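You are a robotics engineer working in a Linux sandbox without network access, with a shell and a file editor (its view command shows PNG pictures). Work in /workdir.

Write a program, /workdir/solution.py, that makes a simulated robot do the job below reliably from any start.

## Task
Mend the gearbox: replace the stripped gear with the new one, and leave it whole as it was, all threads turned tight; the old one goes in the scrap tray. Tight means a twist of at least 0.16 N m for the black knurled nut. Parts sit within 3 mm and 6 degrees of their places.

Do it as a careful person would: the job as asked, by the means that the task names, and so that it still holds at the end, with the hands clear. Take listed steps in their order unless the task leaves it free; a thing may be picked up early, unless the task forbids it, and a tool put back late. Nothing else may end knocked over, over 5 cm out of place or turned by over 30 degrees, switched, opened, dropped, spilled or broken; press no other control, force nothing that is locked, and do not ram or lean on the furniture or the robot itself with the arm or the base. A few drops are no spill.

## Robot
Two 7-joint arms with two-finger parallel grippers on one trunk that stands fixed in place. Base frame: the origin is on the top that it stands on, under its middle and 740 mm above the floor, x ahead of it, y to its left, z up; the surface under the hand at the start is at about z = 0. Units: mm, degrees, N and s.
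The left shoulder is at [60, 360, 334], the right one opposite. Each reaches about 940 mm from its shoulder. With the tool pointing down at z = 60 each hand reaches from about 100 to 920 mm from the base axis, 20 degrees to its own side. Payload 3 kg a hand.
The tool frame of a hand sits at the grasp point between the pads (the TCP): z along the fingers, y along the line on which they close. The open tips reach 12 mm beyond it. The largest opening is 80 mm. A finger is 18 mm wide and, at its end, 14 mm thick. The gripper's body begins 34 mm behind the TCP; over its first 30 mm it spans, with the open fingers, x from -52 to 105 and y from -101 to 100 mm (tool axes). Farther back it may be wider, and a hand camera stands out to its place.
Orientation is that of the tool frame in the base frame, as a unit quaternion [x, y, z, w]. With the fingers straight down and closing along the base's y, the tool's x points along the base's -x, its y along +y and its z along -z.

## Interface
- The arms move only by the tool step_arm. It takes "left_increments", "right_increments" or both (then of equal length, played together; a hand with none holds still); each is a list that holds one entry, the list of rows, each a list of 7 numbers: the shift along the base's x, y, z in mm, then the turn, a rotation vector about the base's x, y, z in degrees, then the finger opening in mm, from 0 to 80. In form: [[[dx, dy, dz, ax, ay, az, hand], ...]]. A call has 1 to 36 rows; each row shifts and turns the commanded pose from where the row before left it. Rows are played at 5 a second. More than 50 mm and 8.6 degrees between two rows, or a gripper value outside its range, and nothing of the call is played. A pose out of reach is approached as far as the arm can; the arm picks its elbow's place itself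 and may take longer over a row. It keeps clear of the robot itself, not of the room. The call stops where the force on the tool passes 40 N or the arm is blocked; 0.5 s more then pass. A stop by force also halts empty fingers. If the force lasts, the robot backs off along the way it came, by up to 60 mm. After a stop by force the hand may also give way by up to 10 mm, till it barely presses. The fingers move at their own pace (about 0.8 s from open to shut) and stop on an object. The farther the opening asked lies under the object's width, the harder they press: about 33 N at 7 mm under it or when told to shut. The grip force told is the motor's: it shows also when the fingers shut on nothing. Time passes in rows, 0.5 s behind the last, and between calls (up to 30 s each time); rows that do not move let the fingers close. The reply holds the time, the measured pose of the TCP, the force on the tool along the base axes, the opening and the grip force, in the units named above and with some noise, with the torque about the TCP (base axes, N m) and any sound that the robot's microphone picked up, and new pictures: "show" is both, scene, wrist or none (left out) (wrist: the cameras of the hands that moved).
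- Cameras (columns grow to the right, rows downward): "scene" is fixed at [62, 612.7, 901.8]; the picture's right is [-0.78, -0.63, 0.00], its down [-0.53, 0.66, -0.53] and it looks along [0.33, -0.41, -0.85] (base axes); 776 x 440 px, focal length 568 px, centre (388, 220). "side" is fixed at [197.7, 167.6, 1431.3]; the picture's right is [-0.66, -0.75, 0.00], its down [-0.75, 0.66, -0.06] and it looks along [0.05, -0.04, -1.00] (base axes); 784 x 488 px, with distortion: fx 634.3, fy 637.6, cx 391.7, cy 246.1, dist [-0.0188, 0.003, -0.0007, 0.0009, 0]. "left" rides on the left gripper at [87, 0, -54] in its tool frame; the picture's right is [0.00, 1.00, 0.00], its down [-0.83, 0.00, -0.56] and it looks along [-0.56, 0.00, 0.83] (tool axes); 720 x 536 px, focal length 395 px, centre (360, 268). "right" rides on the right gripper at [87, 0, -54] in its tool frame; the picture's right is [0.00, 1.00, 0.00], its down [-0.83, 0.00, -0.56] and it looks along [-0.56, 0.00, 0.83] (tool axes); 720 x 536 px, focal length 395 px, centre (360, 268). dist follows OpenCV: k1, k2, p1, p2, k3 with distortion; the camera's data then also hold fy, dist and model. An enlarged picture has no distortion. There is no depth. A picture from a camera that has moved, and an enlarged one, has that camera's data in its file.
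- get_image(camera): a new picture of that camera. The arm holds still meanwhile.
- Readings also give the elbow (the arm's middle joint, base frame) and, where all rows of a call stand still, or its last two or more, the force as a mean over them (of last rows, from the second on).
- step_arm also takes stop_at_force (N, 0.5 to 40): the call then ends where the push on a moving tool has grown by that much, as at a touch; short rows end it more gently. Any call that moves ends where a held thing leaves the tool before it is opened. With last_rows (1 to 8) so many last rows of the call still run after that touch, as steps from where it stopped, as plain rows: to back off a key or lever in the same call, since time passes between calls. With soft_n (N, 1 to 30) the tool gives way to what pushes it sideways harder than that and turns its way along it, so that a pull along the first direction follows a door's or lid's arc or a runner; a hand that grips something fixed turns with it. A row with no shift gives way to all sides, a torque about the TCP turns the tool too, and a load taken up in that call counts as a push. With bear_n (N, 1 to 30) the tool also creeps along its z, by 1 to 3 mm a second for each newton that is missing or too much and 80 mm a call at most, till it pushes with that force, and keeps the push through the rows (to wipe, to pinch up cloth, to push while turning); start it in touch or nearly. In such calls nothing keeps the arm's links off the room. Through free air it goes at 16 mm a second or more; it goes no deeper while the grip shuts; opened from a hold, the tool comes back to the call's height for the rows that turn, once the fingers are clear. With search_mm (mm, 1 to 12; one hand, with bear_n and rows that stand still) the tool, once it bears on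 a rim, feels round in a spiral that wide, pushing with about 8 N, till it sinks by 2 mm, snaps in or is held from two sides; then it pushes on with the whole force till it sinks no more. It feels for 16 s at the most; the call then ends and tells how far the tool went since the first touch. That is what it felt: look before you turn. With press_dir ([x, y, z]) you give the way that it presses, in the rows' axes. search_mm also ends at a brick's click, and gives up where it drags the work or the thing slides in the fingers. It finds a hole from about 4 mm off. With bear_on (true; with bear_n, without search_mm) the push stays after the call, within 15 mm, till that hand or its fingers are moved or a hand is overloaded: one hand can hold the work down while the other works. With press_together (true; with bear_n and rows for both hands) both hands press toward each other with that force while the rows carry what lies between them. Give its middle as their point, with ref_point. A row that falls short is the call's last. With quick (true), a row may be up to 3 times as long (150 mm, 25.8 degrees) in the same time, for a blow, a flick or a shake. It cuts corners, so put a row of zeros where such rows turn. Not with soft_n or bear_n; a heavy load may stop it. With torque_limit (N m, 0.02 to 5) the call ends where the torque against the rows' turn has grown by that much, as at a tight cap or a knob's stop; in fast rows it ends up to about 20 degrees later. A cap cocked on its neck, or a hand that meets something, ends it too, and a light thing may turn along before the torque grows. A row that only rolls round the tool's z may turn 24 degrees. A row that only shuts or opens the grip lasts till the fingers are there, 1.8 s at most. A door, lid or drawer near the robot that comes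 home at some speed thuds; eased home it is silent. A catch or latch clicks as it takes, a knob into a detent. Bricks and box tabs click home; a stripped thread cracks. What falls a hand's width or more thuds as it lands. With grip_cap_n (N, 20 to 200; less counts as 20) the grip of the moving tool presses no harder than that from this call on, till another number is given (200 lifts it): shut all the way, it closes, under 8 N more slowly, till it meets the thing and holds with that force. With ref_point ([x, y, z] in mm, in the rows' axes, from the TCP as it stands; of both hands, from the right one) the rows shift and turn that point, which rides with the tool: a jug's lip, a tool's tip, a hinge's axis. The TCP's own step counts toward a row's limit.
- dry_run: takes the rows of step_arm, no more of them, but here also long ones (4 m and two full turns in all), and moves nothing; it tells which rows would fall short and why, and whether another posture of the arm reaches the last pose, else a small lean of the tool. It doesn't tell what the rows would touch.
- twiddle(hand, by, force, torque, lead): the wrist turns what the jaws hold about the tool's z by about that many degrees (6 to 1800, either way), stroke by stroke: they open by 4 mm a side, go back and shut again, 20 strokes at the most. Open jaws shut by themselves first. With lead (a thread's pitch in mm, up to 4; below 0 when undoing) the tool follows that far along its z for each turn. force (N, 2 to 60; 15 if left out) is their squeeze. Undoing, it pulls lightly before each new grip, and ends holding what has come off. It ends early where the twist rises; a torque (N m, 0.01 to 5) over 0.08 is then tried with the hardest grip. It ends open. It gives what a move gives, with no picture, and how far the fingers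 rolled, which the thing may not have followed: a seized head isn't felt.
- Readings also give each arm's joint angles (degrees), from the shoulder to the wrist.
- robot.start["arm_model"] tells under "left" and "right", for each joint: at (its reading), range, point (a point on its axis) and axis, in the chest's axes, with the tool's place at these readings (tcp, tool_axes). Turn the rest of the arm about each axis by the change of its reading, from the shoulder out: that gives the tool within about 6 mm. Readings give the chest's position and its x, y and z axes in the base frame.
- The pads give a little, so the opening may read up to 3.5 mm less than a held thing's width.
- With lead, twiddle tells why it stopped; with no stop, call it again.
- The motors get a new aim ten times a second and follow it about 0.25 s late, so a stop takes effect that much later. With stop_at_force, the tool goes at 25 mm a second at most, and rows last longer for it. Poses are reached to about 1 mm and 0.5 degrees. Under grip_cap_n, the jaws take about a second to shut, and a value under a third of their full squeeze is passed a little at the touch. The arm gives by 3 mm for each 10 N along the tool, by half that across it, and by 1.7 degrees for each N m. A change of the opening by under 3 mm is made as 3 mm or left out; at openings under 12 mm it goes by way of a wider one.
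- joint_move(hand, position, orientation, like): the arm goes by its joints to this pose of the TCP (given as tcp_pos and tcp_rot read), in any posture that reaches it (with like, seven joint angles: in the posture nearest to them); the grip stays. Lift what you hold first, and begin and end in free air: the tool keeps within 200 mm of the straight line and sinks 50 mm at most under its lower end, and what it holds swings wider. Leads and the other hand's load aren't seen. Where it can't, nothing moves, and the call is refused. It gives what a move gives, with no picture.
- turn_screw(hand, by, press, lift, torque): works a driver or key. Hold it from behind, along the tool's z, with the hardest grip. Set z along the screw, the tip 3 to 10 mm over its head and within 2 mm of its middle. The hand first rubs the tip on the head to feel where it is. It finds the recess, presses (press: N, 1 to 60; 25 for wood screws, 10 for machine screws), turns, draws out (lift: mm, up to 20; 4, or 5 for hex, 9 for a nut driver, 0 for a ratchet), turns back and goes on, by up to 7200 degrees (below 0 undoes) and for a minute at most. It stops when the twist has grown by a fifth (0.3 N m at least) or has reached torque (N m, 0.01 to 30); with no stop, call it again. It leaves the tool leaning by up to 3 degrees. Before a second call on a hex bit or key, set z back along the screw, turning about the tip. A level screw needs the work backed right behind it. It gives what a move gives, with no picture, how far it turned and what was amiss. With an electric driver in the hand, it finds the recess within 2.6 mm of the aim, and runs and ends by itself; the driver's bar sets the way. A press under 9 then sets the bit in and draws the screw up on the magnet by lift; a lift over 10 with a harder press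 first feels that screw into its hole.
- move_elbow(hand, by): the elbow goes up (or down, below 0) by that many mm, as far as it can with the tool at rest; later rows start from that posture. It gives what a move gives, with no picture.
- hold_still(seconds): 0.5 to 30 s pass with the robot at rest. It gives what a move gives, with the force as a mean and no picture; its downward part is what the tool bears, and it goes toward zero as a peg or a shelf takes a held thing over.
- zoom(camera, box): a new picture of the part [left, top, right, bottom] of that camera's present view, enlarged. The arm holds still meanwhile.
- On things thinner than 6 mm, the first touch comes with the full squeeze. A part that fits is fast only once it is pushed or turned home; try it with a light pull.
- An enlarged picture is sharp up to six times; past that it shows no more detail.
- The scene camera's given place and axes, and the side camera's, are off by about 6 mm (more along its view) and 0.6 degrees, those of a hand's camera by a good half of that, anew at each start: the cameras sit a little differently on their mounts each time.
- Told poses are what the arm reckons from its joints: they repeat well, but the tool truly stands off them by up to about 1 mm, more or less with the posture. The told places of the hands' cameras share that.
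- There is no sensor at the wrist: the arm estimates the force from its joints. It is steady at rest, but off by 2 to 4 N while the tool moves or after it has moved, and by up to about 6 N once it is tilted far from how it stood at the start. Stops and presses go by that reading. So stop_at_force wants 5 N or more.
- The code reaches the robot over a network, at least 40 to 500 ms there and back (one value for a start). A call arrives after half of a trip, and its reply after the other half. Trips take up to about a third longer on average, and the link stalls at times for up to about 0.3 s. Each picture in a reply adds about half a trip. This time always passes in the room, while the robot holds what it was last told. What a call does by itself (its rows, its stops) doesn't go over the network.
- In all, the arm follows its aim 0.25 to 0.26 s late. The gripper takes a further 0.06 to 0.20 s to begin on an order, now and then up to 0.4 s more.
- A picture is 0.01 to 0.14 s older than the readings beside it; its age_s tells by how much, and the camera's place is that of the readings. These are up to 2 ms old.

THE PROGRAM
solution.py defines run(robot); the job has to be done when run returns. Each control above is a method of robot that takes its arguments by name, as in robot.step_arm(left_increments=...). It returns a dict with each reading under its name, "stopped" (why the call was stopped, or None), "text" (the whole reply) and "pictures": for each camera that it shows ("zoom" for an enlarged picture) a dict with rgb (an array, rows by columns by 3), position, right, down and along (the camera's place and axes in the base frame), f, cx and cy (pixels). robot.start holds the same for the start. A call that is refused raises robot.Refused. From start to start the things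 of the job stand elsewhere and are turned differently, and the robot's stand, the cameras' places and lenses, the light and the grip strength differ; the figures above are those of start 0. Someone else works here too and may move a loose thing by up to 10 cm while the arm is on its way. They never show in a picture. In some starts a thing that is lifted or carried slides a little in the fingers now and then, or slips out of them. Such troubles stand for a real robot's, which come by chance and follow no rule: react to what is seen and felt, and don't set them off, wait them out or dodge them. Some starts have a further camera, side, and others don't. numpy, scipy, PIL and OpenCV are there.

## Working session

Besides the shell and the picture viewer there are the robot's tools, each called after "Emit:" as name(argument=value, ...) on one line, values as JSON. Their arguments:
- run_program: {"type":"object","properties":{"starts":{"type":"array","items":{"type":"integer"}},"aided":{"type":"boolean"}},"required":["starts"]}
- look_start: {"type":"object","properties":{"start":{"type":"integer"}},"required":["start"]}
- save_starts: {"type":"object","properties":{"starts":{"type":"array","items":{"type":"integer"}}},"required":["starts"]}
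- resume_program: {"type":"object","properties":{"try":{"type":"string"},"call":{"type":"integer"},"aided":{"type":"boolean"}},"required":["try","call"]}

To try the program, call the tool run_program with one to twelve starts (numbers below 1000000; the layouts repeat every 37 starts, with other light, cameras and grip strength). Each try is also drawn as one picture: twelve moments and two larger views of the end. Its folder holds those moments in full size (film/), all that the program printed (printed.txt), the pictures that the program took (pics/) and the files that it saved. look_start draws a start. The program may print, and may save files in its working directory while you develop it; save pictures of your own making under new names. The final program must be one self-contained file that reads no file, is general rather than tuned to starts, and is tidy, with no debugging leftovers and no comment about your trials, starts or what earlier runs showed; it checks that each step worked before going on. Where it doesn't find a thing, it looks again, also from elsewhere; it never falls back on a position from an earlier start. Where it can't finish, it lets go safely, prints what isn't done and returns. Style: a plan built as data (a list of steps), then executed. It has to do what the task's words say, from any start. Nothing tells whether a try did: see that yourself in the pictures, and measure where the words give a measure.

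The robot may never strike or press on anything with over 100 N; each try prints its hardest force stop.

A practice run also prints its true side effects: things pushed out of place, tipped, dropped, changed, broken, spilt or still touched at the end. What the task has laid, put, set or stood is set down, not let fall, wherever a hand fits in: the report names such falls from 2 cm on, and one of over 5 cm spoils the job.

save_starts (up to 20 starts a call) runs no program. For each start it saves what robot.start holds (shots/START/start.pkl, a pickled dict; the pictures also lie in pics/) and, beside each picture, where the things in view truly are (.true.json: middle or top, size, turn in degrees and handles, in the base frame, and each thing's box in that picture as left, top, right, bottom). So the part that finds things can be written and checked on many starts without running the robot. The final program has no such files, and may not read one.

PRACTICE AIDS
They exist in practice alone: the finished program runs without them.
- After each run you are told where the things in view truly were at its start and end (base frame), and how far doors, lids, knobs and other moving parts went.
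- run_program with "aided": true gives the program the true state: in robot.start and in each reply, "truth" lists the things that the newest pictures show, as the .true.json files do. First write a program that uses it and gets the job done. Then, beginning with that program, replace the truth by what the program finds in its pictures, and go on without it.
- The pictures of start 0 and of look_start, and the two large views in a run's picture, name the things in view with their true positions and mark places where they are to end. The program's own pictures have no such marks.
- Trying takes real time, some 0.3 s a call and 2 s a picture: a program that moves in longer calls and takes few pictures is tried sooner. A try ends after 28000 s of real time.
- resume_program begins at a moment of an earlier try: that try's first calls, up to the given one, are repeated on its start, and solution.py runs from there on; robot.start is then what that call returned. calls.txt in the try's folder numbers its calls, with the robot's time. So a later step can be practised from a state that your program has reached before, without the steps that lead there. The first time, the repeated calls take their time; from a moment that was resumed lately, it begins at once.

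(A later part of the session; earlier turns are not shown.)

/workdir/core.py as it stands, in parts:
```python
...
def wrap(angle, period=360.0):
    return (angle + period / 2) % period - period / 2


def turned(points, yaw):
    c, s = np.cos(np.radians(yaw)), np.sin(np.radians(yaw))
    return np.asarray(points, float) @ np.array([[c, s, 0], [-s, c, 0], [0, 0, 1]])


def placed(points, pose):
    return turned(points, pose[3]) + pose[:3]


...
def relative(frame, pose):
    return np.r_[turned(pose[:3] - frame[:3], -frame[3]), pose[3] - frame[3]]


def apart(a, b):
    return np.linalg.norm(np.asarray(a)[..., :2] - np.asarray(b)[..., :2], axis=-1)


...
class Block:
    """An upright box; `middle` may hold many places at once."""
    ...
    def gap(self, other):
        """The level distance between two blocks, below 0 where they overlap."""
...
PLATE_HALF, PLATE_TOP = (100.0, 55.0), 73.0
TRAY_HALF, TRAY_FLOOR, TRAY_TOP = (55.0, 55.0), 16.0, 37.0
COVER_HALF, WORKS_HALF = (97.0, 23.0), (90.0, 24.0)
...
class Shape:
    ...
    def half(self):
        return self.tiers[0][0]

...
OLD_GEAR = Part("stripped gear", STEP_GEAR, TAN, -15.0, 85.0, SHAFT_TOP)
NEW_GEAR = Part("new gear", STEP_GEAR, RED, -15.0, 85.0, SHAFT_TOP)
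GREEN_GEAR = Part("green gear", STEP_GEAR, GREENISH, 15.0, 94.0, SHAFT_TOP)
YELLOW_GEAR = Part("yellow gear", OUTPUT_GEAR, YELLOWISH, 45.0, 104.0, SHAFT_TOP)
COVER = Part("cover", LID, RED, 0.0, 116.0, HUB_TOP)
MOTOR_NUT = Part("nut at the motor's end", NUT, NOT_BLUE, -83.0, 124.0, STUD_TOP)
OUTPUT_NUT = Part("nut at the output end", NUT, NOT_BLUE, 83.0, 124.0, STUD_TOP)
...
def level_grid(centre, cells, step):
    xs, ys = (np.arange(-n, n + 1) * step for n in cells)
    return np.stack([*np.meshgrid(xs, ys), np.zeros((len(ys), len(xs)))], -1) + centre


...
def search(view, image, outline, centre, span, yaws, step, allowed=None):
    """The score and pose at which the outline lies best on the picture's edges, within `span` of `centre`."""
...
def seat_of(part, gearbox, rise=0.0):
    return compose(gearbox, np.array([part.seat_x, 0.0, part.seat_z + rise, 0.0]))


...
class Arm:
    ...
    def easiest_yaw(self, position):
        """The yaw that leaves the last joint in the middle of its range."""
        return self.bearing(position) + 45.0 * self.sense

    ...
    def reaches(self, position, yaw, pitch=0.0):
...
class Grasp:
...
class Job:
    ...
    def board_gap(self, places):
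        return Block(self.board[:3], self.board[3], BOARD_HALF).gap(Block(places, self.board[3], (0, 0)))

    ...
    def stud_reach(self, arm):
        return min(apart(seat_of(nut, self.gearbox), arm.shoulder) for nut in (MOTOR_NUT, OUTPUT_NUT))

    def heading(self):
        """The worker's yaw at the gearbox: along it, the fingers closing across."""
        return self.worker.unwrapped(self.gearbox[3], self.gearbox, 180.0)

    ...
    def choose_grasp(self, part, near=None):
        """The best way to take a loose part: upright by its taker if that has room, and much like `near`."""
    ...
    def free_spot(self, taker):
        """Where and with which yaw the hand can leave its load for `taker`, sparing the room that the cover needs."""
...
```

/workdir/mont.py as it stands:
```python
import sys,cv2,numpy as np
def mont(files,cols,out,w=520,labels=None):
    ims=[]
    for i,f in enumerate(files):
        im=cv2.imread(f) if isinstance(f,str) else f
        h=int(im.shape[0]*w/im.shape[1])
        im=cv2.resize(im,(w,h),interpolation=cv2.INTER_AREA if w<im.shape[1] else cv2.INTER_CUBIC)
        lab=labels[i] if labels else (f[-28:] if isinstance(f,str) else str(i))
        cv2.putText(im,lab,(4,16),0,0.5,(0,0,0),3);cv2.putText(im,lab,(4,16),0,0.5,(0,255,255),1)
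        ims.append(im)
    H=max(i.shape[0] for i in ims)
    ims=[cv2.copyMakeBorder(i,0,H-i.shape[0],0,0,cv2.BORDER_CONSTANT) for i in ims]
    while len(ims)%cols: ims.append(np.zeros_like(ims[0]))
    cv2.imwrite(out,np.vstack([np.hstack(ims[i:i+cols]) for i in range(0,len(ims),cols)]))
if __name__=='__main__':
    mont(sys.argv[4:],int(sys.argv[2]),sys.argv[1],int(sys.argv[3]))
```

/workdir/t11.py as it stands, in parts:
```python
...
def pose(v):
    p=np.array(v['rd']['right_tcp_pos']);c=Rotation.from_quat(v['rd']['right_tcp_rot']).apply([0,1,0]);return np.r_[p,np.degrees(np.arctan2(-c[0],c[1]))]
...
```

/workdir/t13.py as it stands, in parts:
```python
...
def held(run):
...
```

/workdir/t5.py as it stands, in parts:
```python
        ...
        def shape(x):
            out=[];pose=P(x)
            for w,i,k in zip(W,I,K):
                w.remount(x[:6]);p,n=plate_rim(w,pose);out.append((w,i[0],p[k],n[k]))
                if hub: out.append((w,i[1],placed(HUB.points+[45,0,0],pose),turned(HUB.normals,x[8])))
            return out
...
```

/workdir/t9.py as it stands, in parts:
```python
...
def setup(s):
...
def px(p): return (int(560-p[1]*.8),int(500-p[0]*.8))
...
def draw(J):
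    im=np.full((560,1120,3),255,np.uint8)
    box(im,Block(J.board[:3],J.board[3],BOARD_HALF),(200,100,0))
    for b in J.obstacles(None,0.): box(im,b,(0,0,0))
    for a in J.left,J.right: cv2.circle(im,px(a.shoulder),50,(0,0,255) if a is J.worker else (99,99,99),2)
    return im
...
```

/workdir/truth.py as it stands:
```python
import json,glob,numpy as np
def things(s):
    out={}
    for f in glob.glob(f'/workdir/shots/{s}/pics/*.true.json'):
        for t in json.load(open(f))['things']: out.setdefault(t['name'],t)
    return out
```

View /workdir/start0/pics/000_scene.png

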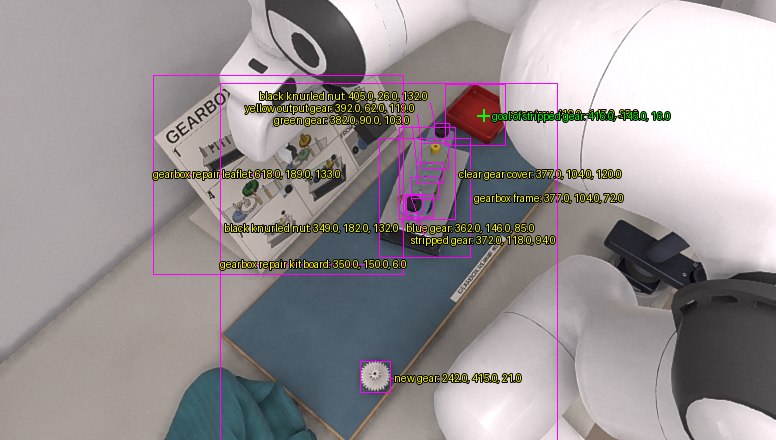

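```bash
cd /workdir; cat t9.py; cat > t58.py <<'E'
from core import *
from t9 import *
np.set_printoptions(precision=0,suppress=True,linewidth=200)
for s in range(37):
    J=setup(s);r=relative(J.board,J.gearbox)
    print(s,J.worker.side[0],'board',J.board,'box rel',r[[0,1]],'%.0f'%wrap(r[3],180),'abs',J.gearbox[[0,1]],'head %.0f'%J.heading(),'reach %.0f'%J.stud_reach(J.worker))
E
python3 t58.py; python3 t8.py > /dev/null
```

```text
import pickle,sys,cv2
from core import *
from truth import things
from mont import mont
class R: pass
def setup(s):
    T=things(s);r=R();r.start=pickle.load(open(f'/workdir/shots/{s}/start.pkl','rb'));J=Job(r)
    g=T['gearbox frame'];J.gearbox=np.r_[g['centre'][:2],0,g['yaw']]
    tr=T.get('scrap tray') or T.get('scrap')
    J.tray=np.r_[(tr.get('centre') or tr['top'])[:2],0,tr['yaw']]
    J.board=np.r_[placed([-295,-65,0],J.tray),tr['yaw']]
    n=T['new gear'];J.loose[NEW_GEAR]=np.r_[n['centre'][:2],12,n['yaw']]
    J.worker=J.arm=max(J.left,J.right,key=J.stud_reach)
    return J
def px(p): return (int(560-p[1]*.8),int(500-p[0]*.8))
def box(im,b,c):
    P=[px(b.middle+turned([x*b.half[0],y*b.half[1],0],b.yaw)) for x,y in((1,1),(1,-1),(-1,-1),(-1,1))]
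    cv2.polylines(im,[np.array(P)],True,c,1)
def draw(J):
    im=np.full((560,1120,3),255,np.uint8)
    box(im,Block(J.board[:3],J.board[3],BOARD_HALF),(200,100,0))
    for b in J.obstacles(None,0.): box(im,b,(0,0,0))
    for a in J.left,J.right: cv2.circle(im,px(a.shoulder),50,(0,0,255) if a is J.worker else (99,99,99),2)
    return im
if __name__=='__main__':
  ims=[];S=[0,1,4,5,6,35]
  for s in S:
    J=setup(s);im=draw(J);a=J.worker
    spots=placed(level_grid(BOARD_TOP*UP,(35,12),10.0).reshape(-1,3),J.board)
    ok=np.zeros(len(spots),bool);rr=ok.copy()
    for yaw in np.arange(0,360,15.):
        rr|=a.reaches(spots,yaw)
        ok|=a.reaches(spots,yaw)&(J.clearance(COVER,spots,Grasp(a,yaw,0.))>10)
    for p,o,r in zip(spots,ok,rr): cv2.circle(im,px(p),2,(0,180,0) if o else (0,200,255) if r else (200,200,200),-1)
    ims.append(im)
  mont(ims,2,'v/m.png',900,list(map(str,S)))
0 r board [351. 150.   0. -90.] box rel [46. 26.] 20 abs [377. 104.] head 110 reach 518
1 r board [338.  25.   0. -90.] box rel [ -2. -30.] -16 abs [308.  27.] head 74 reach 381
2 r board [335. 110.   0. -87.] box rel [54. 16.] 36 abs [353.  57.] head 129 reach 493
3 r board [326.   7.   0. -93.] box rel [-168.   59.] 5 abs [393. 172.] head 92 reach 561
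4 r board [344.  11.   0. -90.] box rel [-35. -12.] 5 abs [332.  46.] head 95 reach 427
5 r board [327.  46.   0. -89.] box rel [76. -2.] 39 abs [326. -30.] head 130 reach 416
6 r board [343.  26.   0. -88.] box rel [-30.  25.] 7 abs [367.  56.] head 99 reach 463
7 r board [345. 110.   0. -88.] box rel [72.  5.] -26 abs [352.  38.] head 66 reach 413
8 l board [339.  11.   0. -91.] box rel [88. 46.] 4 abs [384. -78.] head -87 reach 478
9 l board [336.  49.   0. -87.] box rel [ 34. -34.] -19 abs [303.  13.] head -106 reach 377
10 r board [328.  40.   0. -89.] box rel [ 18. -55.] -5 abs [273.  21.] head 86 reach 363
11 l board [347.  30.   0. -90.] box rel [ 91. -15.] 29 abs [332. -61.] head -61 reach 418
12 l board [344. -13.   0. -89.] box rel [ 53. -18.] 34 abs [327. -66.] head -55 reach 420
13 l board [318. -43.   0. -92.] box rel [57. -1.] -28 abs [ 315. -100.] head -120 reach 488
14 l board [328. 129.   0. -90.] box rel [104.   2.] -19 abs [330.  25.] head -109 reach 393
15 r board [344.  22.   0. -90.] box rel [-12.  22.] -8 abs [366.  34.] head 82 reach 429
16 l board [308.  40.   0. -92.] box rel [76.  2.] 5 abs [308. -36.] head -87 reach 397
17 r board [313. -15.   0. -93.] box rel [-137.   44.] 12 abs [364. 119.] head 99 reach 508
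18 r board [333. -35.   0. -87.] box rel [-168.   39.] -4 abs [363. 135.] head 89 reach 510
19 l board [326.  24.   0. -94.] box rel [94. 29.] 26 abs [348. -72.] head -68 reach 438
20 r board [322. 153.   0. -89.] box rel [53. 15.] -9 abs [338. 100.] head 82 reach 462
21 r board [347.  67.   0. -91.] box rel [-38. -44.] 3 abs [304. 106.] head 92 reach 456
22 r board [338. 107.   0. -89.] box rel [ 94. -25.] -5 abs [315.  12.] head 86 reach 382
23 r board [352.  61.   0. -90.] box rel [-25.  -4.] 8 abs [348.  86.] head 98 reach 471
24 l board [340.  -1.   0. -90.] box rel [101.  -1.] -48 abs [ 339. -102.] head -138 reach 530
25 r board [312. 115.   0. -88.] box rel [38. 36.] 6 abs [349.  78.] head 98 reach 466
26 l board [332. -53.   0. -91.] box rel [  6. -23.] 18 abs [309. -59.] head -73 reach 407
27 r board [330.  97.   0. -89.] box rel [47.  7.] -25 abs [338.  50.] head 66 reach 414
28 l board [331.  23.   0. -90.] box rel [37. 13.] -41 abs [344. -14.] head -131 reach 460
29 r board [332.  49.   0. -90.] box rel [18. -8.] -19 abs [324.  31.] head 71 reach 392
30 r board [347. 130.   0. -90.] box rel [93. 64.] 3 abs [411.  37.] head 93 reach 474
31 l board [328. -41.   0. -91.] box rel [-19. -22.] 13 abs [306. -22.] head -78 reach 378
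32 r board [318. 112.   0. -91.] box rel [-28.  43.] -9 abs [362. 139.] head 80 reach 507
33 l board [327.  12.   0. -93.] box rel [80. 47.] -3 abs [369. -70.] head -96 reach 471
34 r board [325. 117.   0. -95.] box rel [19. 51.] -1 abs [374.  93.] head 84 reach 480
35 r board [343. 149.   0. -88.] box rel [ 5. 43.] 0 abs [386. 145.] head 92 reach 535
36 r board [305.  97.   0. -88.] box rel [ -6. -51.] -7 abs [254. 101.] head 85 reach 422
```

View /workdir/v/m.png

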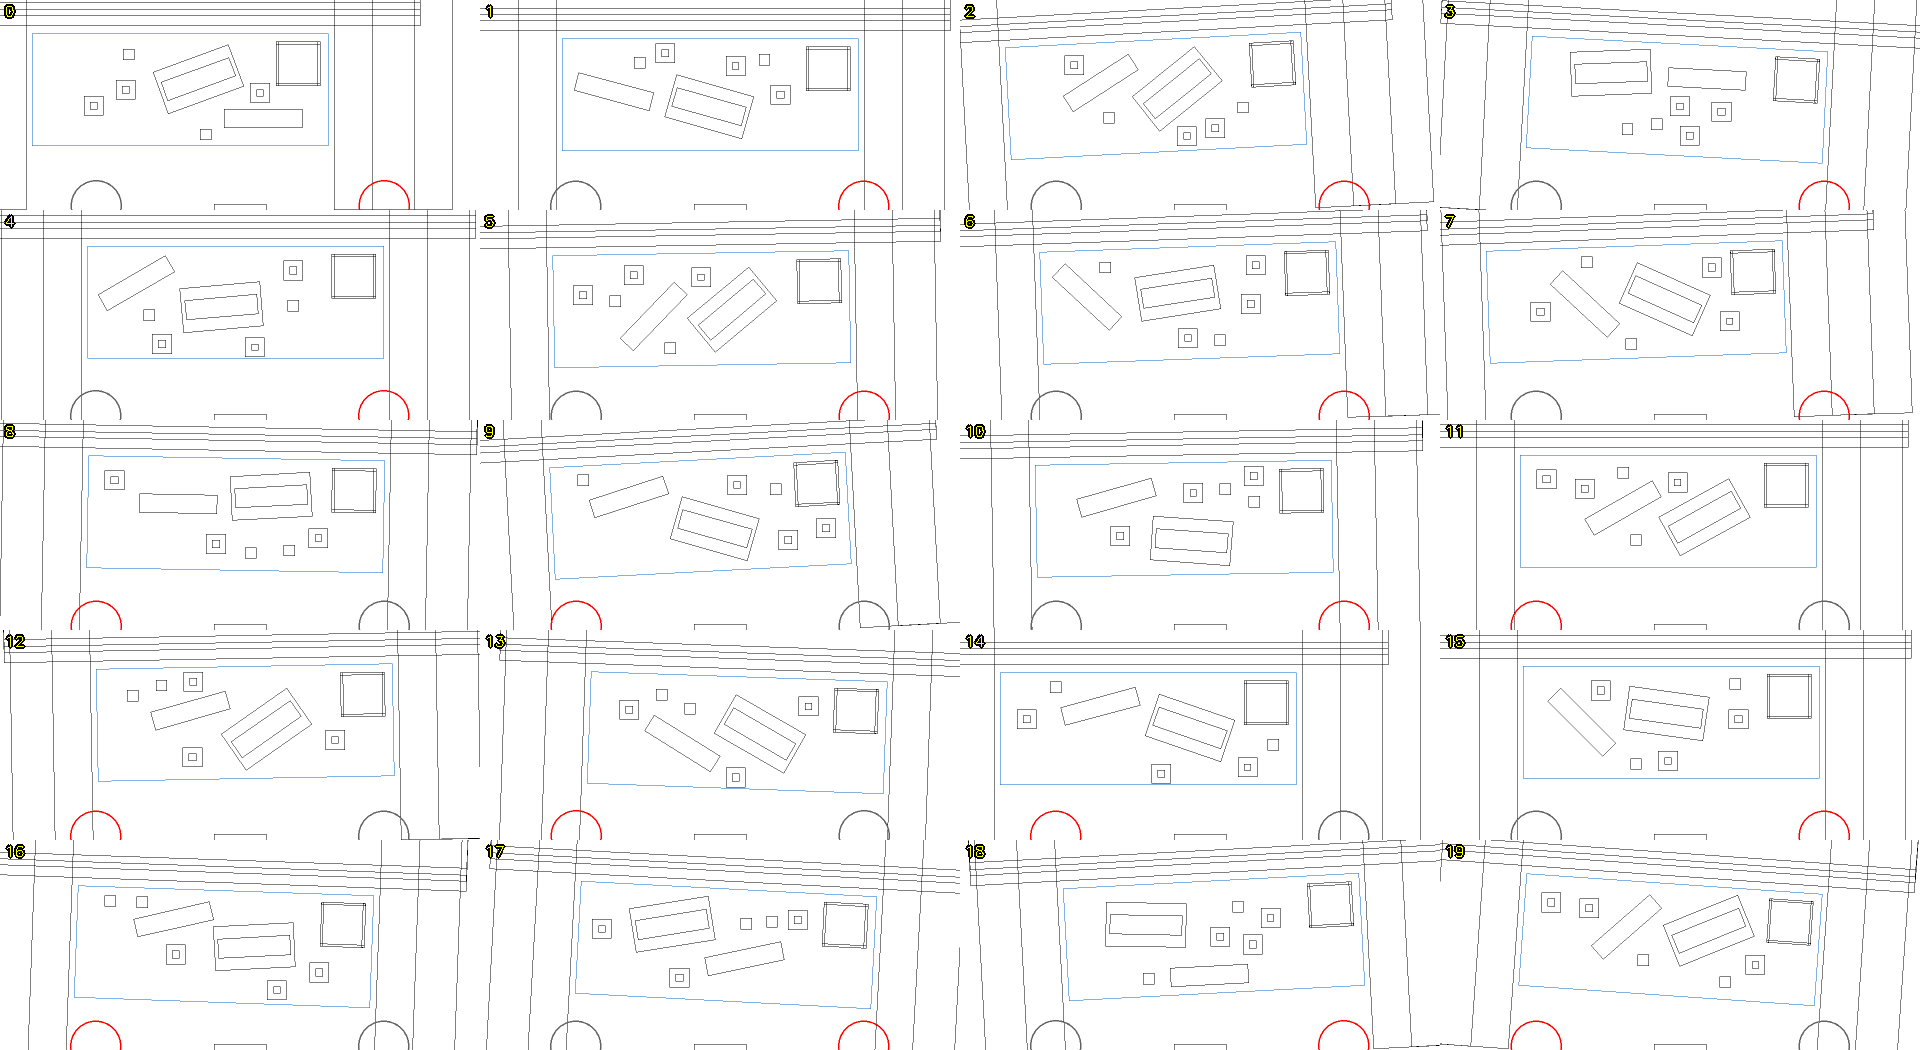

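```bash
cd /workdir; python3 t36.py 035 037 038 039 2>&1 | cut -c1-140; sed -n 1,400p runs/039_start150/trace.txt | grep -n "" | sed -n 1,5p; grep -n "fit green" runs/039_start150/trace.txt
```

```text
035_start114 79 dt13 w26 from z146 d158 z70 rel [  96. -157.] ('black knurle', 1, 20.0, 0)
035_start117 202 dt2 w45 from z129 d0 z150 rel [-0.  0.] ('clear gear c', 1, 120.0, 0)
035_start117 474 dt4 w26 from z28 d123 z185 rel [83.  5.] ('yellow outpu', 37, 119.0, 0)
037_start125 517 dt8 w26 from z26 d242 z106 rel [-128.  -71.] ('black knurle', 1, 20.0, 0)
037_start128 179 dt2 w45 from z129 d1 z147 rel [-1.  1.] ('clear gear c', 1, 120.0, 0)
037_start130 254 dt13 w47 from z107 d419 z111 rel [-337.  226.] ('green gear', 2, 21.0, 0)
037_start130 468 dt7 w26 from z27 d86 z142 rel [-130.   86.] ('black knurle', 1, 20.0, 0)
037_start130 501 dt2 w26 from z34 d1 z144 rel [ -19. -134.] ('black knurle', 0, 20.0, 0)
037_start131 165 dt6 w45 from z130 d96 z184 rel [-96.  -3.] ('blue gear', 51, 85.0, 0)
037_start131 216 dt15 w47 from z98 d261 z74 rel [230.  87.] ('stripped gea', 2, 25.0, 0)
038_start135 317 dt3 w16 from z37 d70 z185 rel [-269. -229.] ('green gear', 40, 21.0, 0)
038_start136 233 dt2 w47 from z24 d1 z142 rel [-143.  -96.] ('new gear', 0, 21.0, 0)
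038_start136 321 dt2 w45 from z25 d0 z136 rel [ 135. -118.] ('clear gear c', 5, 16.0, 0)
038_start141 311 dt2 w46 from z25 d1 z121 rel [-235.  -18.] ('clear gear c', 4, 16.0, 0)
038_start141 342 dt2 w46 from z25 d1 z169 rel [-234.  -19.] ('clear gear c', 0, 16.0, 0)
039_start134 216 dt14 w47 from z108 d171 z59 rel [158.  93.] ('green gear', 1, 21.0, 0)
039_start134 250 dt4 w47 from z25 d144 z186 rel [44.  2.] ('new gear', 46, 84.0, 175)
039_start137 235 dt10 w46 from z100 d267 z186 rel [-181.  208.] ('stripped gea', 30, 25.0, 10)
039_start146 26 dt9 w16 from z36 d139 z186 rel [ 58. -99.] ('new gear', 16, 21.0, 0)
039_start146 38 dt2 w16 from z33 d0 z151 rel [  45. -105.] ('new gear', 1, 21.0, 0)
039_start147 360 dt2 w45 from z25 d0 z129 rel [-188.   86.] ('clear gear c', 0, 16.0, 0)
039_start151 352 dt8 w46 from z25 d97 z200 rel [142. -10.] ('clear gear c', 34, 98.0, 60)
039_start174 218 dt8 w47 from z107 d348 z185 rel [-266.  204.] ('green gear', 20, 21.0, 0)
1:   0    0.0  survey 
2:   1    2.3   . l join  p [379.6, 600.4, 450.6] F [-0.1, 0.1, 1.2] Mz 0.11 op 80.0 [-36 -29  -1 130   0  79 -37]  
3:   2    5.0   . r join  p [329.4, 50.3, 520.0] F [1.9, -0.5, -0.9] Mz -0.11 op 80.0 [ 70  -6 -18  97  10  98  54]  
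4:   3    5.0   read_overview 
5:   3    5.0    glimpse new gear [333.8 103.4  12. ] (200.00, 410.00) -> (0.85, [249.8 263.4  12.    0. ])
448: 272  631.2  fit green gear
```

```bash
cd /workdir; cat > t59.py <<'E'
# exposure of carried parts: direct lines against routes on a cost map
import pickle,time,sys,cv2
from core import *
from t9 import *
from multiprocessing import Pool
from scipy.sparse.csgraph import dijkstra
from scipy.spatial.distance import cdist
np.set_printoptions(precision=0,suppress=True,linewidth=200)
def kinds(J,part,P):
    r=part.shape.half[0];pt=Block(P,0.,(0,0))
    box=Block(J.gearbox[:3],J.gearbox[3],PLATE_HALF).gap(Block(P,J.gearbox[3],(0,0)))-r
    lo=np.full(len(P),999.)
    for o,p in J.loose.items():
        lo=np.minimum(lo,(Block(p[:3],p[3],COVER_HALF).gap(Block(P,p[3],(0,0))) if o is COVER else apart(P,p)-o.shape.half[0])-r)
    tray=Block(J.tray[:3],J.tray[3],TRAY_HALF).gap(Block(P,J.tray[3],(0,0)))-r
    return box,lo,tray,-J.board_gap(P)-r/2
def expo(J,part,pts):
    D=np.zeros(5)
    for a,b in zip(pts,pts[1:]):
        P=np.linspace(a[:3],b[:3],60);D+=apart(a,b)*np.r_[1,[np.mean(k<0) for k in kinds(J,part,P)]]
    return D
def route(J,part,a,b,yaw):
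    P=np.vstack([a[:3],b[:3],placed(level_grid(np.zeros(3),(24,9),15.).reshape(-1,3),J.board)]);P[:,2]=185
    k=kinds(J,part,P);w=1+sum(c*np.clip(1-g/10,0,1) for c,g in zip((20,12,8,12),k))+1000*~J.arm.reaches(P,yaw)
    d=cdist(P,P);_,prev=dijkstra(np.where(d<35,d*(w+w[:,None])/2+1e-3,0),indices=1,return_predecessors=True)
    i=0;pts=[P[0]]
    while i!=1: i=prev[i];pts.append(P[i])
    return pts
def plan(s):
    J=setup(s);A=np.zeros(5);B=np.zeros(5);paths=[]
    G=J.choose_grasp(NEW_GEAR);p=J.loose[NEW_GEAR]
    if G.hold is not NEW_GEAR.shape.hold or G.arm is not J.worker:
        a=J.arm=G.arm;a.pitch=G.pitch;a.pose=np.r_[p[:3],G.yaw];del J.loose[NEW_GEAR];J.load=NEW_GEAR;J.grasp=G;J.held=np.r_[0,0,0,p[3]-G.yaw]
        f,y=J.free_spot(J.worker);A+=expo(J,NEW_GEAR,[p,f]);B+=expo(J,NEW_GEAR,route(J,NEW_GEAR,p,f,a.easiest_yaw(p)));J.loose[NEW_GEAR]=np.r_[f,y+J.held[3]]
    a=J.arm=J.worker;a.pitch=0;h=J.heading()
    for part in (OUTPUT_NUT,MOTOR_NUT,COVER,YELLOW_GEAR,GREEN_GEAR):
        a.pose=np.r_[seat_of(part,J.gearbox)[:3],h];J.load=part;J.grasp=Grasp(a,0.,0.,part.shape.hold);del J.mounted[part];J.held=np.r_[0,0,0,J.gearbox[3]-a.pose[3]-part.shape.hold_phase]
        f,y=J.free_spot(a)
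        if part is not COVER: A+=expo(J,part,[a.pose,f]);r=route(J,part,a.pose,f,h);B+=expo(J,part,r);paths.append((r,(0,150,0)))
        J.loose[part]=np.r_[f,y+J.held[3]]
    im=draw(J)
    e=seat_of(OLD_GEAR,J.gearbox);A+=expo(J,OLD_GEAR,[e,J.tray]);r=route(J,OLD_GEAR,e,J.tray,h);B+=expo(J,OLD_GEAR,r);paths.append((r,(0,150,0)))
    for part in (NEW_GEAR,GREEN_GEAR,YELLOW_GEAR,COVER,MOTOR_NUT,OUTPUT_NUT):
        p=J.loose.pop(part);e=seat_of(part,J.gearbox)
        if part is COVER: continue
        A+=expo(J,part,[p,J.gearbox[:3]+turned([-45,0,0],h),e]);opts=[]
        for side in -95,95:
            l=J.gearbox[:3]+turned([-45,side,0],h);r=route(J,part,p,l,h)+route(J,part,l,e,h);E=expo(J,part,r);opts.append((E@[1,20,12,8,12],E,r))
        _,E,r=min(opts,key=lambda o:o[0]);B+=E;paths.append((r,(0,0,255)))
    for r,c in paths: cv2.polylines(im,[np.array([px(q) for q in r])],False,c,1)
    return s,A,B,im[40:460,80:1040]
if __name__=='__main__':
    with Pool(2) as P: out=P.map(plan,range(37))
    print('length, box, loose, tray, off board');print('direct',np.mean([o[1] for o in out],0));print('routed',np.mean([o[2] for o in out],0))
    mont([o[3] for o in out[:12]],3,'v/m.png',640)
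E
time python3 t59.py
cat > t60.py <<'E'
from core import *
from t9 import *
import json,glob
np.set_printoptions(precision=0,suppress=True,linewidth=200)
for s in range(37):
    J=setup(s);T=things(s);l=T.get('gearbox repair leaflet')
    if l: print(s,relative(J.board,np.r_[l['centre'],l['yaw']]),l.get('size'),l.get('tilt'))
E
python3 t60.py
```

```text
length, box, loose, tray, off board
direct [2465. 1363.  197.   83.    0.]
routed [3373.  654.  124.   93.   13.]
0 [-39. 267. 133.   1.] [420.0, 193.0, 265.0] 0
1 [  7. 257. 133.  -1.] [420.0, 193.0, 265.0] 0
2 [-26. 282. 133.  -4.] [420.0, 193.0, 265.0] 0
3 [-38. 282. 133.   3.] [420.0, 193.0, 265.0] 0
4 [  3. 266. 133.   0.] [420.0, 193.0, 265.0] 0
5 [ 56. 279. 133.  -1.] [420.0, 193.0, 265.0] 0
6 [  5. 266. 133.  -2.] [420.0, 193.0, 265.0] 0
7 [-47. 273. 133.  -4.] [420.0, 193.0, 265.0] 0
8 [  0. 272. 133.   3.] [420.0, 193.0, 265.0] 0
9 [ 45. 284. 133.  -3.] [420.0, 193.0, 265.0] 0
10 [-36. 269. 133.   0.] [420.0, 193.0, 265.0] 0
11 [  0. 262. 133.   0.] [420.0, 193.0, 265.0] 0
12 [  2. 266. 133.   0.] [420.0, 193.0, 265.0] 0
13 [-17. 278. 133.   0.] [420.0, 193.0, 265.0] 0
14 [-47. 277. 133.  -1.] [420.0, 193.0, 265.0] 0
15 [  2. 276. 133.   1.] [420.0, 193.0, 265.0] 0
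16 [-42. 292. 133.   4.] [420.0, 193.0, 265.0] 0
17 [ 17. 278. 133.   2.] [420.0, 193.0, 265.0] 0
18 [ -0. 277. 133.  -3.] [420.0, 193.0, 265.0] 0
19 [ 87. 288. 133.   5.] [420.0, 193.0, 265.0] 0
20 [ 72. 274. 133.  -2.] [420.0, 193.0, 265.0] 0
21 [-12. 262. 133.   2.] [420.0, 193.0, 265.0] 0
22 [ 51. 281. 133.  -1.] [420.0, 193.0, 265.0] 0
23 [-75. 261. 133.  -2.] [420.0, 193.0, 265.0] 0
24 [ -2. 263. 133.   2.] [420.0, 193.0, 265.0] 0
25 [-15. 289. 133.  -5.] [420.0, 193.0, 265.0] 0
26 [  5. 284. 133.   0.] [420.0, 193.0, 265.0] 0
27 [ 28. 271. 133.  -1.] [420.0, 193.0, 265.0] 0
28 [ 14. 273. 133.   3.] [420.0, 193.0, 265.0] 0
29 [ 41. 271. 133.   0.] [420.0, 193.0, 265.0] 0
30 [-32. 268. 133.  -1.] [420.0, 193.0, 265.0] 0
31 [ 33. 262. 133.   1.] [420.0, 193.0, 265.0] 0
32 [-61. 286. 133.   0.] [420.0, 193.0, 265.0] 0
33 [-28. 286. 133.   3.] [420.0, 193.0, 265.0] 0
34 [-60. 283. 133.   6.] [420.0, 193.0, 265.0] 0
35 [ 41. 270. 133.  -1.] [420.0, 193.0, 265.0] 0
36 [121. 295. 133.  -2.] [420.0, 193.0, 265.0] 0
real	0m52.122s
user	1m37.789s
sys	0m2.308s
```

View /workdir/v/m.png

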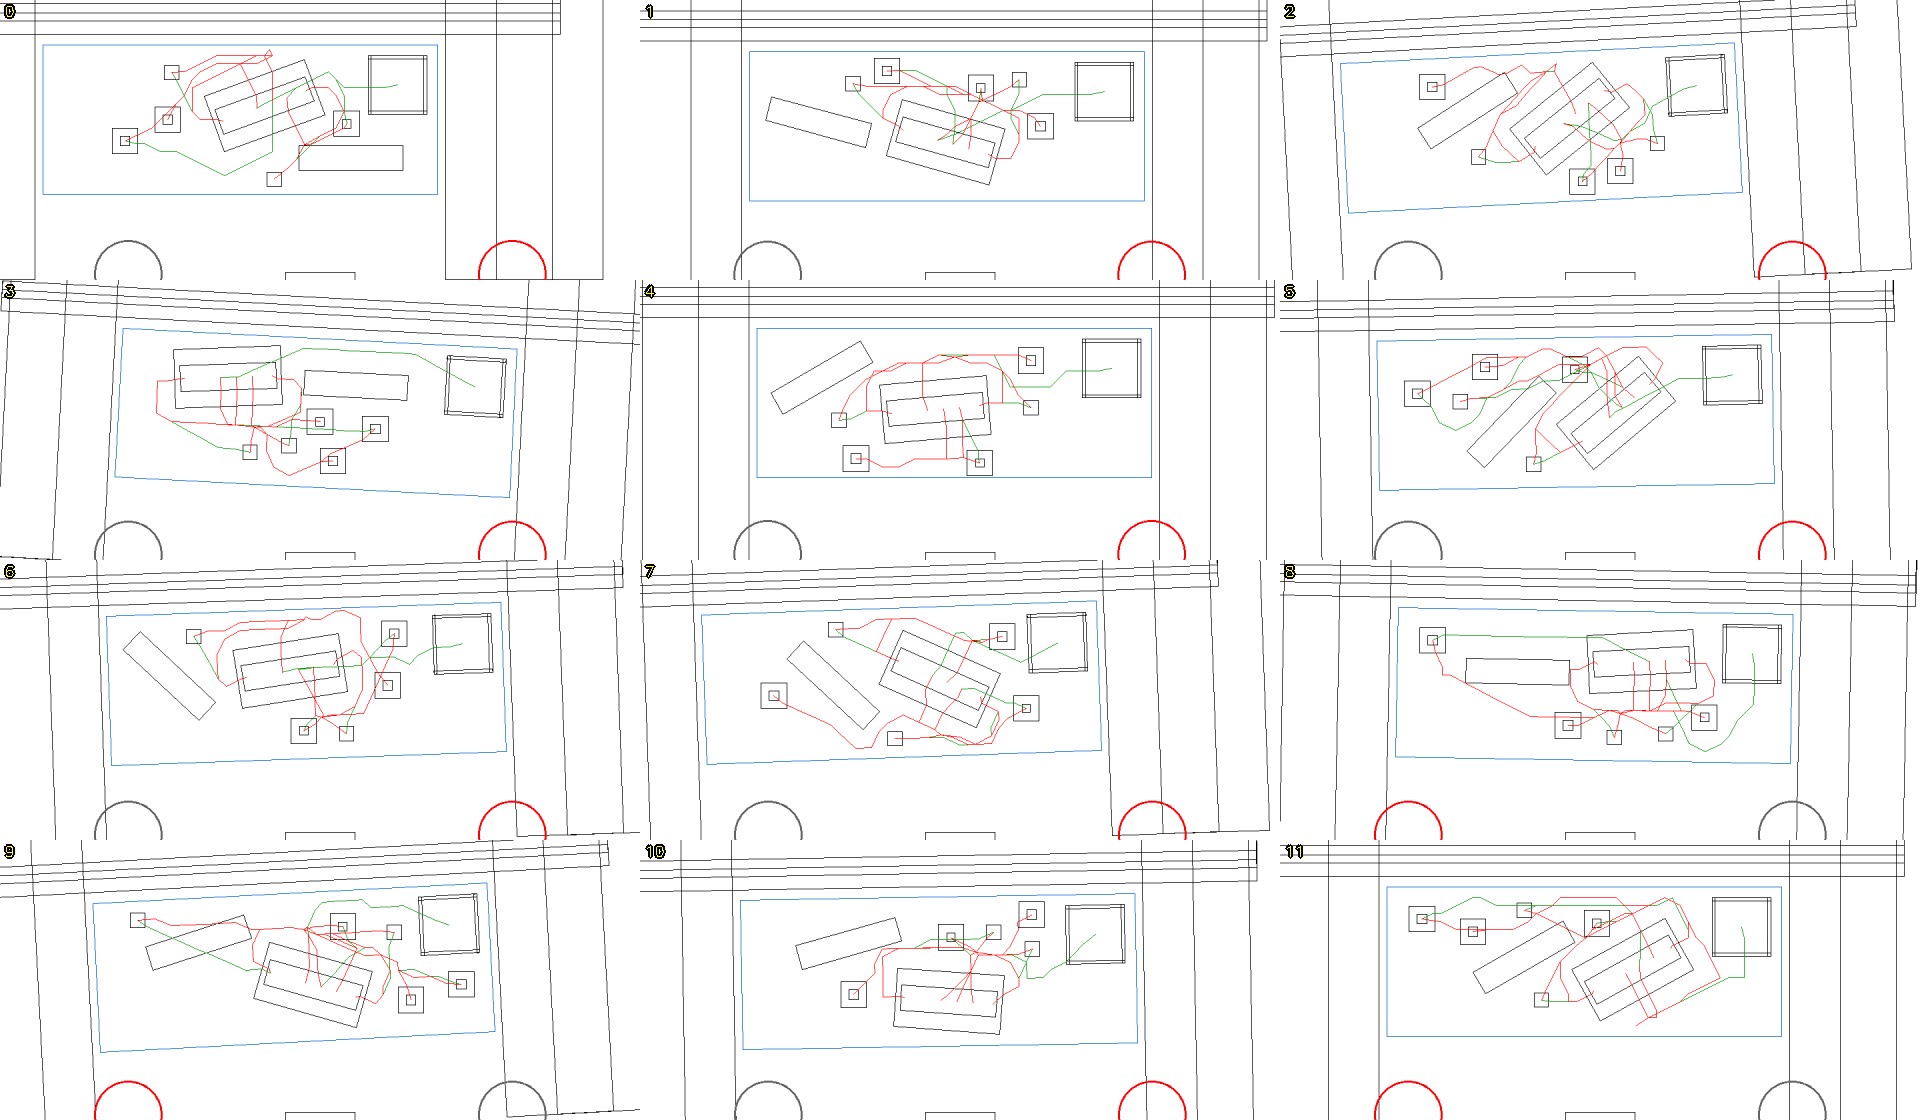

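```bash
cd /workdir; cat > t61.py <<'E'
# differences between successive looks at the gearbox, and tries per fit
import re,sys,glob,numpy as np,collections
from core import *
np.set_printoptions(precision=2,suppress=True,linewidth=200)
D=collections.defaultdict(list);N=collections.defaultdict(list)
for f in sorted(sum((glob.glob('runs/%s*/trace.txt'%a) for a in sys.argv[1:]),[])):
    last=None;step=None;n=0
    for l in open(f):
        m=re.match(r'\s*\d+\s+[\d.]+  (\w.*)',l)
        if m and '->' not in l:
            if step and step.startswith('fit'): N[step].append(n)
            step=m[1].strip();n=0
        if step and step.startswith('fit') and re.search(r'step \[ *0\. +0\. +-[\d.]+ +0\. *\] 9.0',l): n+=1
        m=re.search(r'sight_gearbox.* 8 3 -> \[([^\]]*)\]',l)
        if m:
            p=np.array(m[1].split(),float)
            if last is not None: D[step].append(relative(last,p)[[0,1,3]])
            last=p
for k,v in D.items():
    v=np.abs(v);print(k.ljust(36),len(v),'med',np.median(v,0),'p90',np.percentile(v,90,axis=0),'max',v.max(0))
for k,v in N.items(): print(k,sorted(collections.Counter(v).items()))
E
python3 t61.py 035 037 038 039; sed -n 448,480p runs/039_start150/trace.txt | cut -c1-190
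```

```text
unscrew nut at the motor's end       44 med [0.52 0.22 0.1 ] p90 [0.85 0.67 0.3 ] max [1.96 1.24 0.6 ]
put_aside cover                      46 med [0.42 0.19 0.1 ] p90 [1.29 0.59 0.4 ] max [1.41 1.26 0.7 ]
put_aside yellow gear                44 med [0.12 0.12 0.  ] p90 [0.46 0.29 0.1 ] max [0.71 0.5  0.2 ]
put_aside green gear                 44 med [0.1  0.12 0.  ] p90 [0.45 0.31 0.1 ] max [1.4  0.64 0.3 ]
discard stripped gear                44 med [0.15 0.12 0.  ] p90 [0.42 0.29 0.1 ] max [1.31 0.41 0.1 ]
fit new gear                         44 med [0.13 0.12 0.  ] p90 [0.37 0.26 0.1 ] max [1.12 0.4  0.1 ]
fit green gear                       42 med [0.18 0.1  0.  ] p90 [0.63 0.23 0.1 ] max [0.99 0.42 0.1 ]
fit yellow gear                      43 med [0.25 0.18 0.  ] p90 [0.64 0.3  0.1 ] max [0.92 0.48 0.4 ]
fit cover                            50 med [0.19 0.16 0.  ] p90 [0.41 0.44 0.1 ] max [1.05 0.58 0.3 ]
fit nut at the motor's end           42 med [0.18 0.19 0.1 ] p90 [0.37 0.41 0.1 ] max [0.62 1.   0.3 ]
tighten nut at the motor's end       31 med [0.17 0.14 0.1 ] p90 [0.56 0.3  0.1 ] max [1.33 0.52 0.2 ]
fit nut at the output end            39 med [1.81 0.24 0.1 ] p90 [3.99 0.73 0.84] max [6.05 3.74 3.  ]
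tighten nut at the output end        30 med [0.27 0.16 0.05] p90 [0.58 0.3  0.1 ] max [0.9 0.6 0.1]
inspect                              30 med [2.51 0.5  0.5 ] p90 [4.24 1.05 0.8 ] max [4.8  1.59 1.1 ]
recover                              3 med [0.74 0.11 0.1 ] p90 [1.59 0.17 0.1 ] max [1.81 0.19 0.1 ]
fit new gear [(0, 13), (1, 13), (2, 12), (3, 1), (4, 7), (5, 2), (7, 3), (13, 3)]
fit green gear [(0, 4), (1, 16), (2, 15), (3, 2), (4, 5), (5, 1), (7, 1), (12, 1)]
fit yellow gear [(0, 4), (1, 29), (2, 6), (3, 1), (4, 4), (5, 1)]
fit cover [(0, 17), (1, 31), (2, 8), (17, 4)]
fit nut at the motor's end [(0, 12), (1, 33), (2, 3), (3, 1), (5, 1)]
fit nut at the output end [(0, 8), (1, 29), (2, 4), (3, 3), (4, 1), (17, 1)]
 272  631.2  fit green gear
 272  631.2   take_upright green gear
 272  631.2    take green gear
 272  631.2     find green gear
 272  631.2      choose_grasp green gear
 272  631.2       taker green gear
 272  631.2       taker  -> right
 272  631.2      choose_grasp  -> <right y34 p0 h13/0>
 273  632.7      . r step [ 0.   0.  30.5  0. ] p [343.9, 67.2, 215.1] F [1.8, 0.2, -1.7] Mz -0.09 op 79.6   
 274  636.1      . r join  p [410.5, 323.8, 214.7] F [1.9, -0.9, -1.2] Mz -0.12 op 79.6 [64 49 -2 62  2 70 29]  
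 275  637.4      . r step [  0.6  -0.5 -49.7   0.2] p [411.8, 322.9, 165.4] F [1.1, -0.9, 1.0] Mz -0.08 op 79.6   
 276  637.4      make_out green gear [411.1 323.3  12. ]
 276  637.4       glimpse green gear [411.1 323.3  12. ] 14 None -> (0.89, [411.1 323.3  12.    0. ])
 276  637.4       sight green gear [411.1 323.3  12.    0. ] -> (0.66, [411.9 323.4  12.   33.7])
 276  637.4      make_out  -> [411.9 323.4  12.   33.7]
 276  637.4      choose_grasp green gear <right y34 p0 h13/0>
 276  637.4       taker green gear
 276  637.4       taker  -> right
 276  637.4      choose_grasp  -> <right y34 p0 h13/0>
 276  637.4     find  -> <right y34 p0 h13/0>
 276  637.4     close_on green gear [411.9 323.4  12.   33.7] <right y34 p0 h13/0>
 277  639.2      . r step [0.2 0.5 0.  0.1] p [411.7, 323.0, 165.6] F [1.1, -0.9, 1.0] Mz -0.08 op 61.6   
 278  645.0      . r step [   0.2    0.4 -115.6    0. ] 11.0 p [412.0, 323.5, 49.7] F [0.9, -0.9, -1.2] Mz -0.12 op 61.6   
 279  648.5      . r step [ -0.1  -0.1 -24.7   0.1] 8.0 p [411.7, 323.5, 25.1] F [1.7, -0.8, 0.5] Mz 0.07 op 61.6   
 280  650.8      . r step [0. 0. 0. 0.] p [411.6, 323.6, 25.1] F [1.6, 0.1, 0.4] Mz 0.07 op 46.8   
 281  650.8      sight green gear [412.  323.6  12.1  33.7] True -> (0.47, [412.1 323.6  12.1  33.2])
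 282  653.5     . r step [  0.    0.  159.8   0. ] p [411.4, 323.1, 185.2] F [2.3, -0.3, -1.5] Mz -0.09 op 46.8   
 282  653.5    taker green gear
 282  653.5    taker  -> right
 282  653.5   look_at_gearbox 
 283  656.9    . r step [ -29.7 -301.2   -0.2   95.7] p [381.6, 22.0, 185.4] F [1.1, -0.6, -0.6] Mz -0.01 op 46.8   
 284  656.9    sight_gearbox [353.   56.5   0.  309.7] 8 3 -> [353.3  56.5   0.  309.7]
 284  656.9   look_at_gearbox  -> ..
```

```bash
cd /workdir; cat > t62.py <<'E'
import re,sys,glob,numpy as np,collections
for f in sorted(sum((glob.glob('runs/%s*/trace.txt'%a) for a in sys.argv[1:]),[])):
    step=None;Z=[];k=0
    for i,l in enumerate(open(f)):
        m=re.match(r'\s*\d+\s+[\d.]+  (\w.*)',l)
        if m and '->' not in l:
            if step and step.startswith('fit') and len(Z)>3: print(f[5:17],k,step,' '.join(Z))
            step=m[1].strip();Z=[];k=i
        m=re.search(r'step \[ *0\. +0\. +-[\d.]+ +0\. *\] 9.0 p \[([^\]]*)\]',l)
        if step and step.startswith('fit') and m: Z.append(m[1].split(',')[2].strip())
E
python3 t62.py 035 037 038 039
```

```text
035_start112 381 fit new gear 132.8 132.5 133.6 97.9
035_start112 458 fit yellow gear 146.5 147.1 148.3 131.0
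035_start115 356 fit new gear 133.6 132.4 133.9 98.3
035_start119 402 fit yellow gear 146.1 147.8 147.8 130.8
035_start121 393 fit green gear 132.0 132.7 133.6 107.7
035_start122 359 fit new gear 133.9 132.2 133.3 134.1 132.8 134.0 98.0
035_start122 499 fit yellow gear 146.1 145.3 146.1 146.8 129.5
035_start122 585 fit nut at the motor's end 148.7 148.9 148.8 149.0 145.8
035_start123 328 fit new gear 132.5 131.9 133.5 133.5 133.1 133.5 98.0
037_start125 500 fit new gear 132.0 132.3 132.9 133.1 98.1
037_start125 594 fit green gear 132.4 132.6 133.1 132.6 132.5 133.1 106.8
037_start126 818 fit nut at the output end 149.3 149.3 149.0 146.6
037_start127 638 fit cover 145.9 145.9 145.8 145.7 145.7 145.5 145.8 145.6 145.8 145.7 145.6 145.6 145.3 145.6 145.6 145.6 145.6
037_start127 751 fit cover 145.6 145.7 145.6 145.4 145.4 145.5 145.5 145.5 145.4 145.4 145.4 145.5 145.4 145.4 145.5 145.3 145.4
037_start127 814 fit cover 145.3 145.2 145.2 145.2 145.1 145.3 145.2 145.4 145.2 145.0 145.2 145.2 144.9 144.9 144.9 145.0 145.1
037_start127 877 fit cover 144.9 144.7 145.0 144.8 144.7 144.9 144.7 144.8 144.9 144.7 144.6 144.7 144.8 144.6 144.6 144.7 144.6
037_start128 410 fit new gear 134.3 133.3 134.2 133.7 134.3 134.1 133.2 134.0 134.4 134.2 134.2 134.1 98.7
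037_start131 387 fit new gear 134.2 133.5 134.3 98.9
037_start131 503 fit green gear 133.7 132.9 133.7 133.1 133.5 133.6 133.8 133.8 133.5 133.4 133.0 107.3
038_start133 383 fit new gear 133.6 132.5 133.6 133.5 133.6 133.8 132.9 133.5 133.4 133.7 133.7 133.6 98.2
038_start135 361 fit new gear 132.2 133.3 132.8 133.2 97.6
038_start135 499 fit green gear 133.1 133.3 133.0 133.5 107.1
038_start136 359 fit new gear 132.6 133.2 133.7 98.3
038_start136 403 fit green gear 131.9 132.3 133.1 106.8
038_start140 383 fit new gear 133.7 131.9 133.7 98.0
038_start140 428 fit green gear 133.6 133.7 134.7 108.0
038_start143 363 fit green gear 131.9 133.1 132.3 106.5
039_start137 433 fit new gear 131.8 133.4 133.6 132.4 132.7 133.7 98.0
039_start146 453 fit new gear 131.7 131.0 132.5 97.4
039_start146 549 fit yellow gear 146.7 148.5 147.6 131.3
039_start147 870 fit nut at the output end 148.2 148.1 151.2 148.2 151.1 150.3 151.1 151.0 151.1 151.0 148.2 148.2 150.6 151.1 151.3 151.2 151.2
039_start151 331 fit new gear 133.2 132.9 133.6 98.2
039_start151 428 fit green gear 134.5 134.5 134.5 107.9
039_start151 523 fit yellow gear 146.3 147.4 146.9 130.1
039_start179 369 fit new gear 134.4 133.8 134.5 134.5 134.4 134.5 134.5 134.6 134.4 134.7 134.8 134.6 98.9
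```

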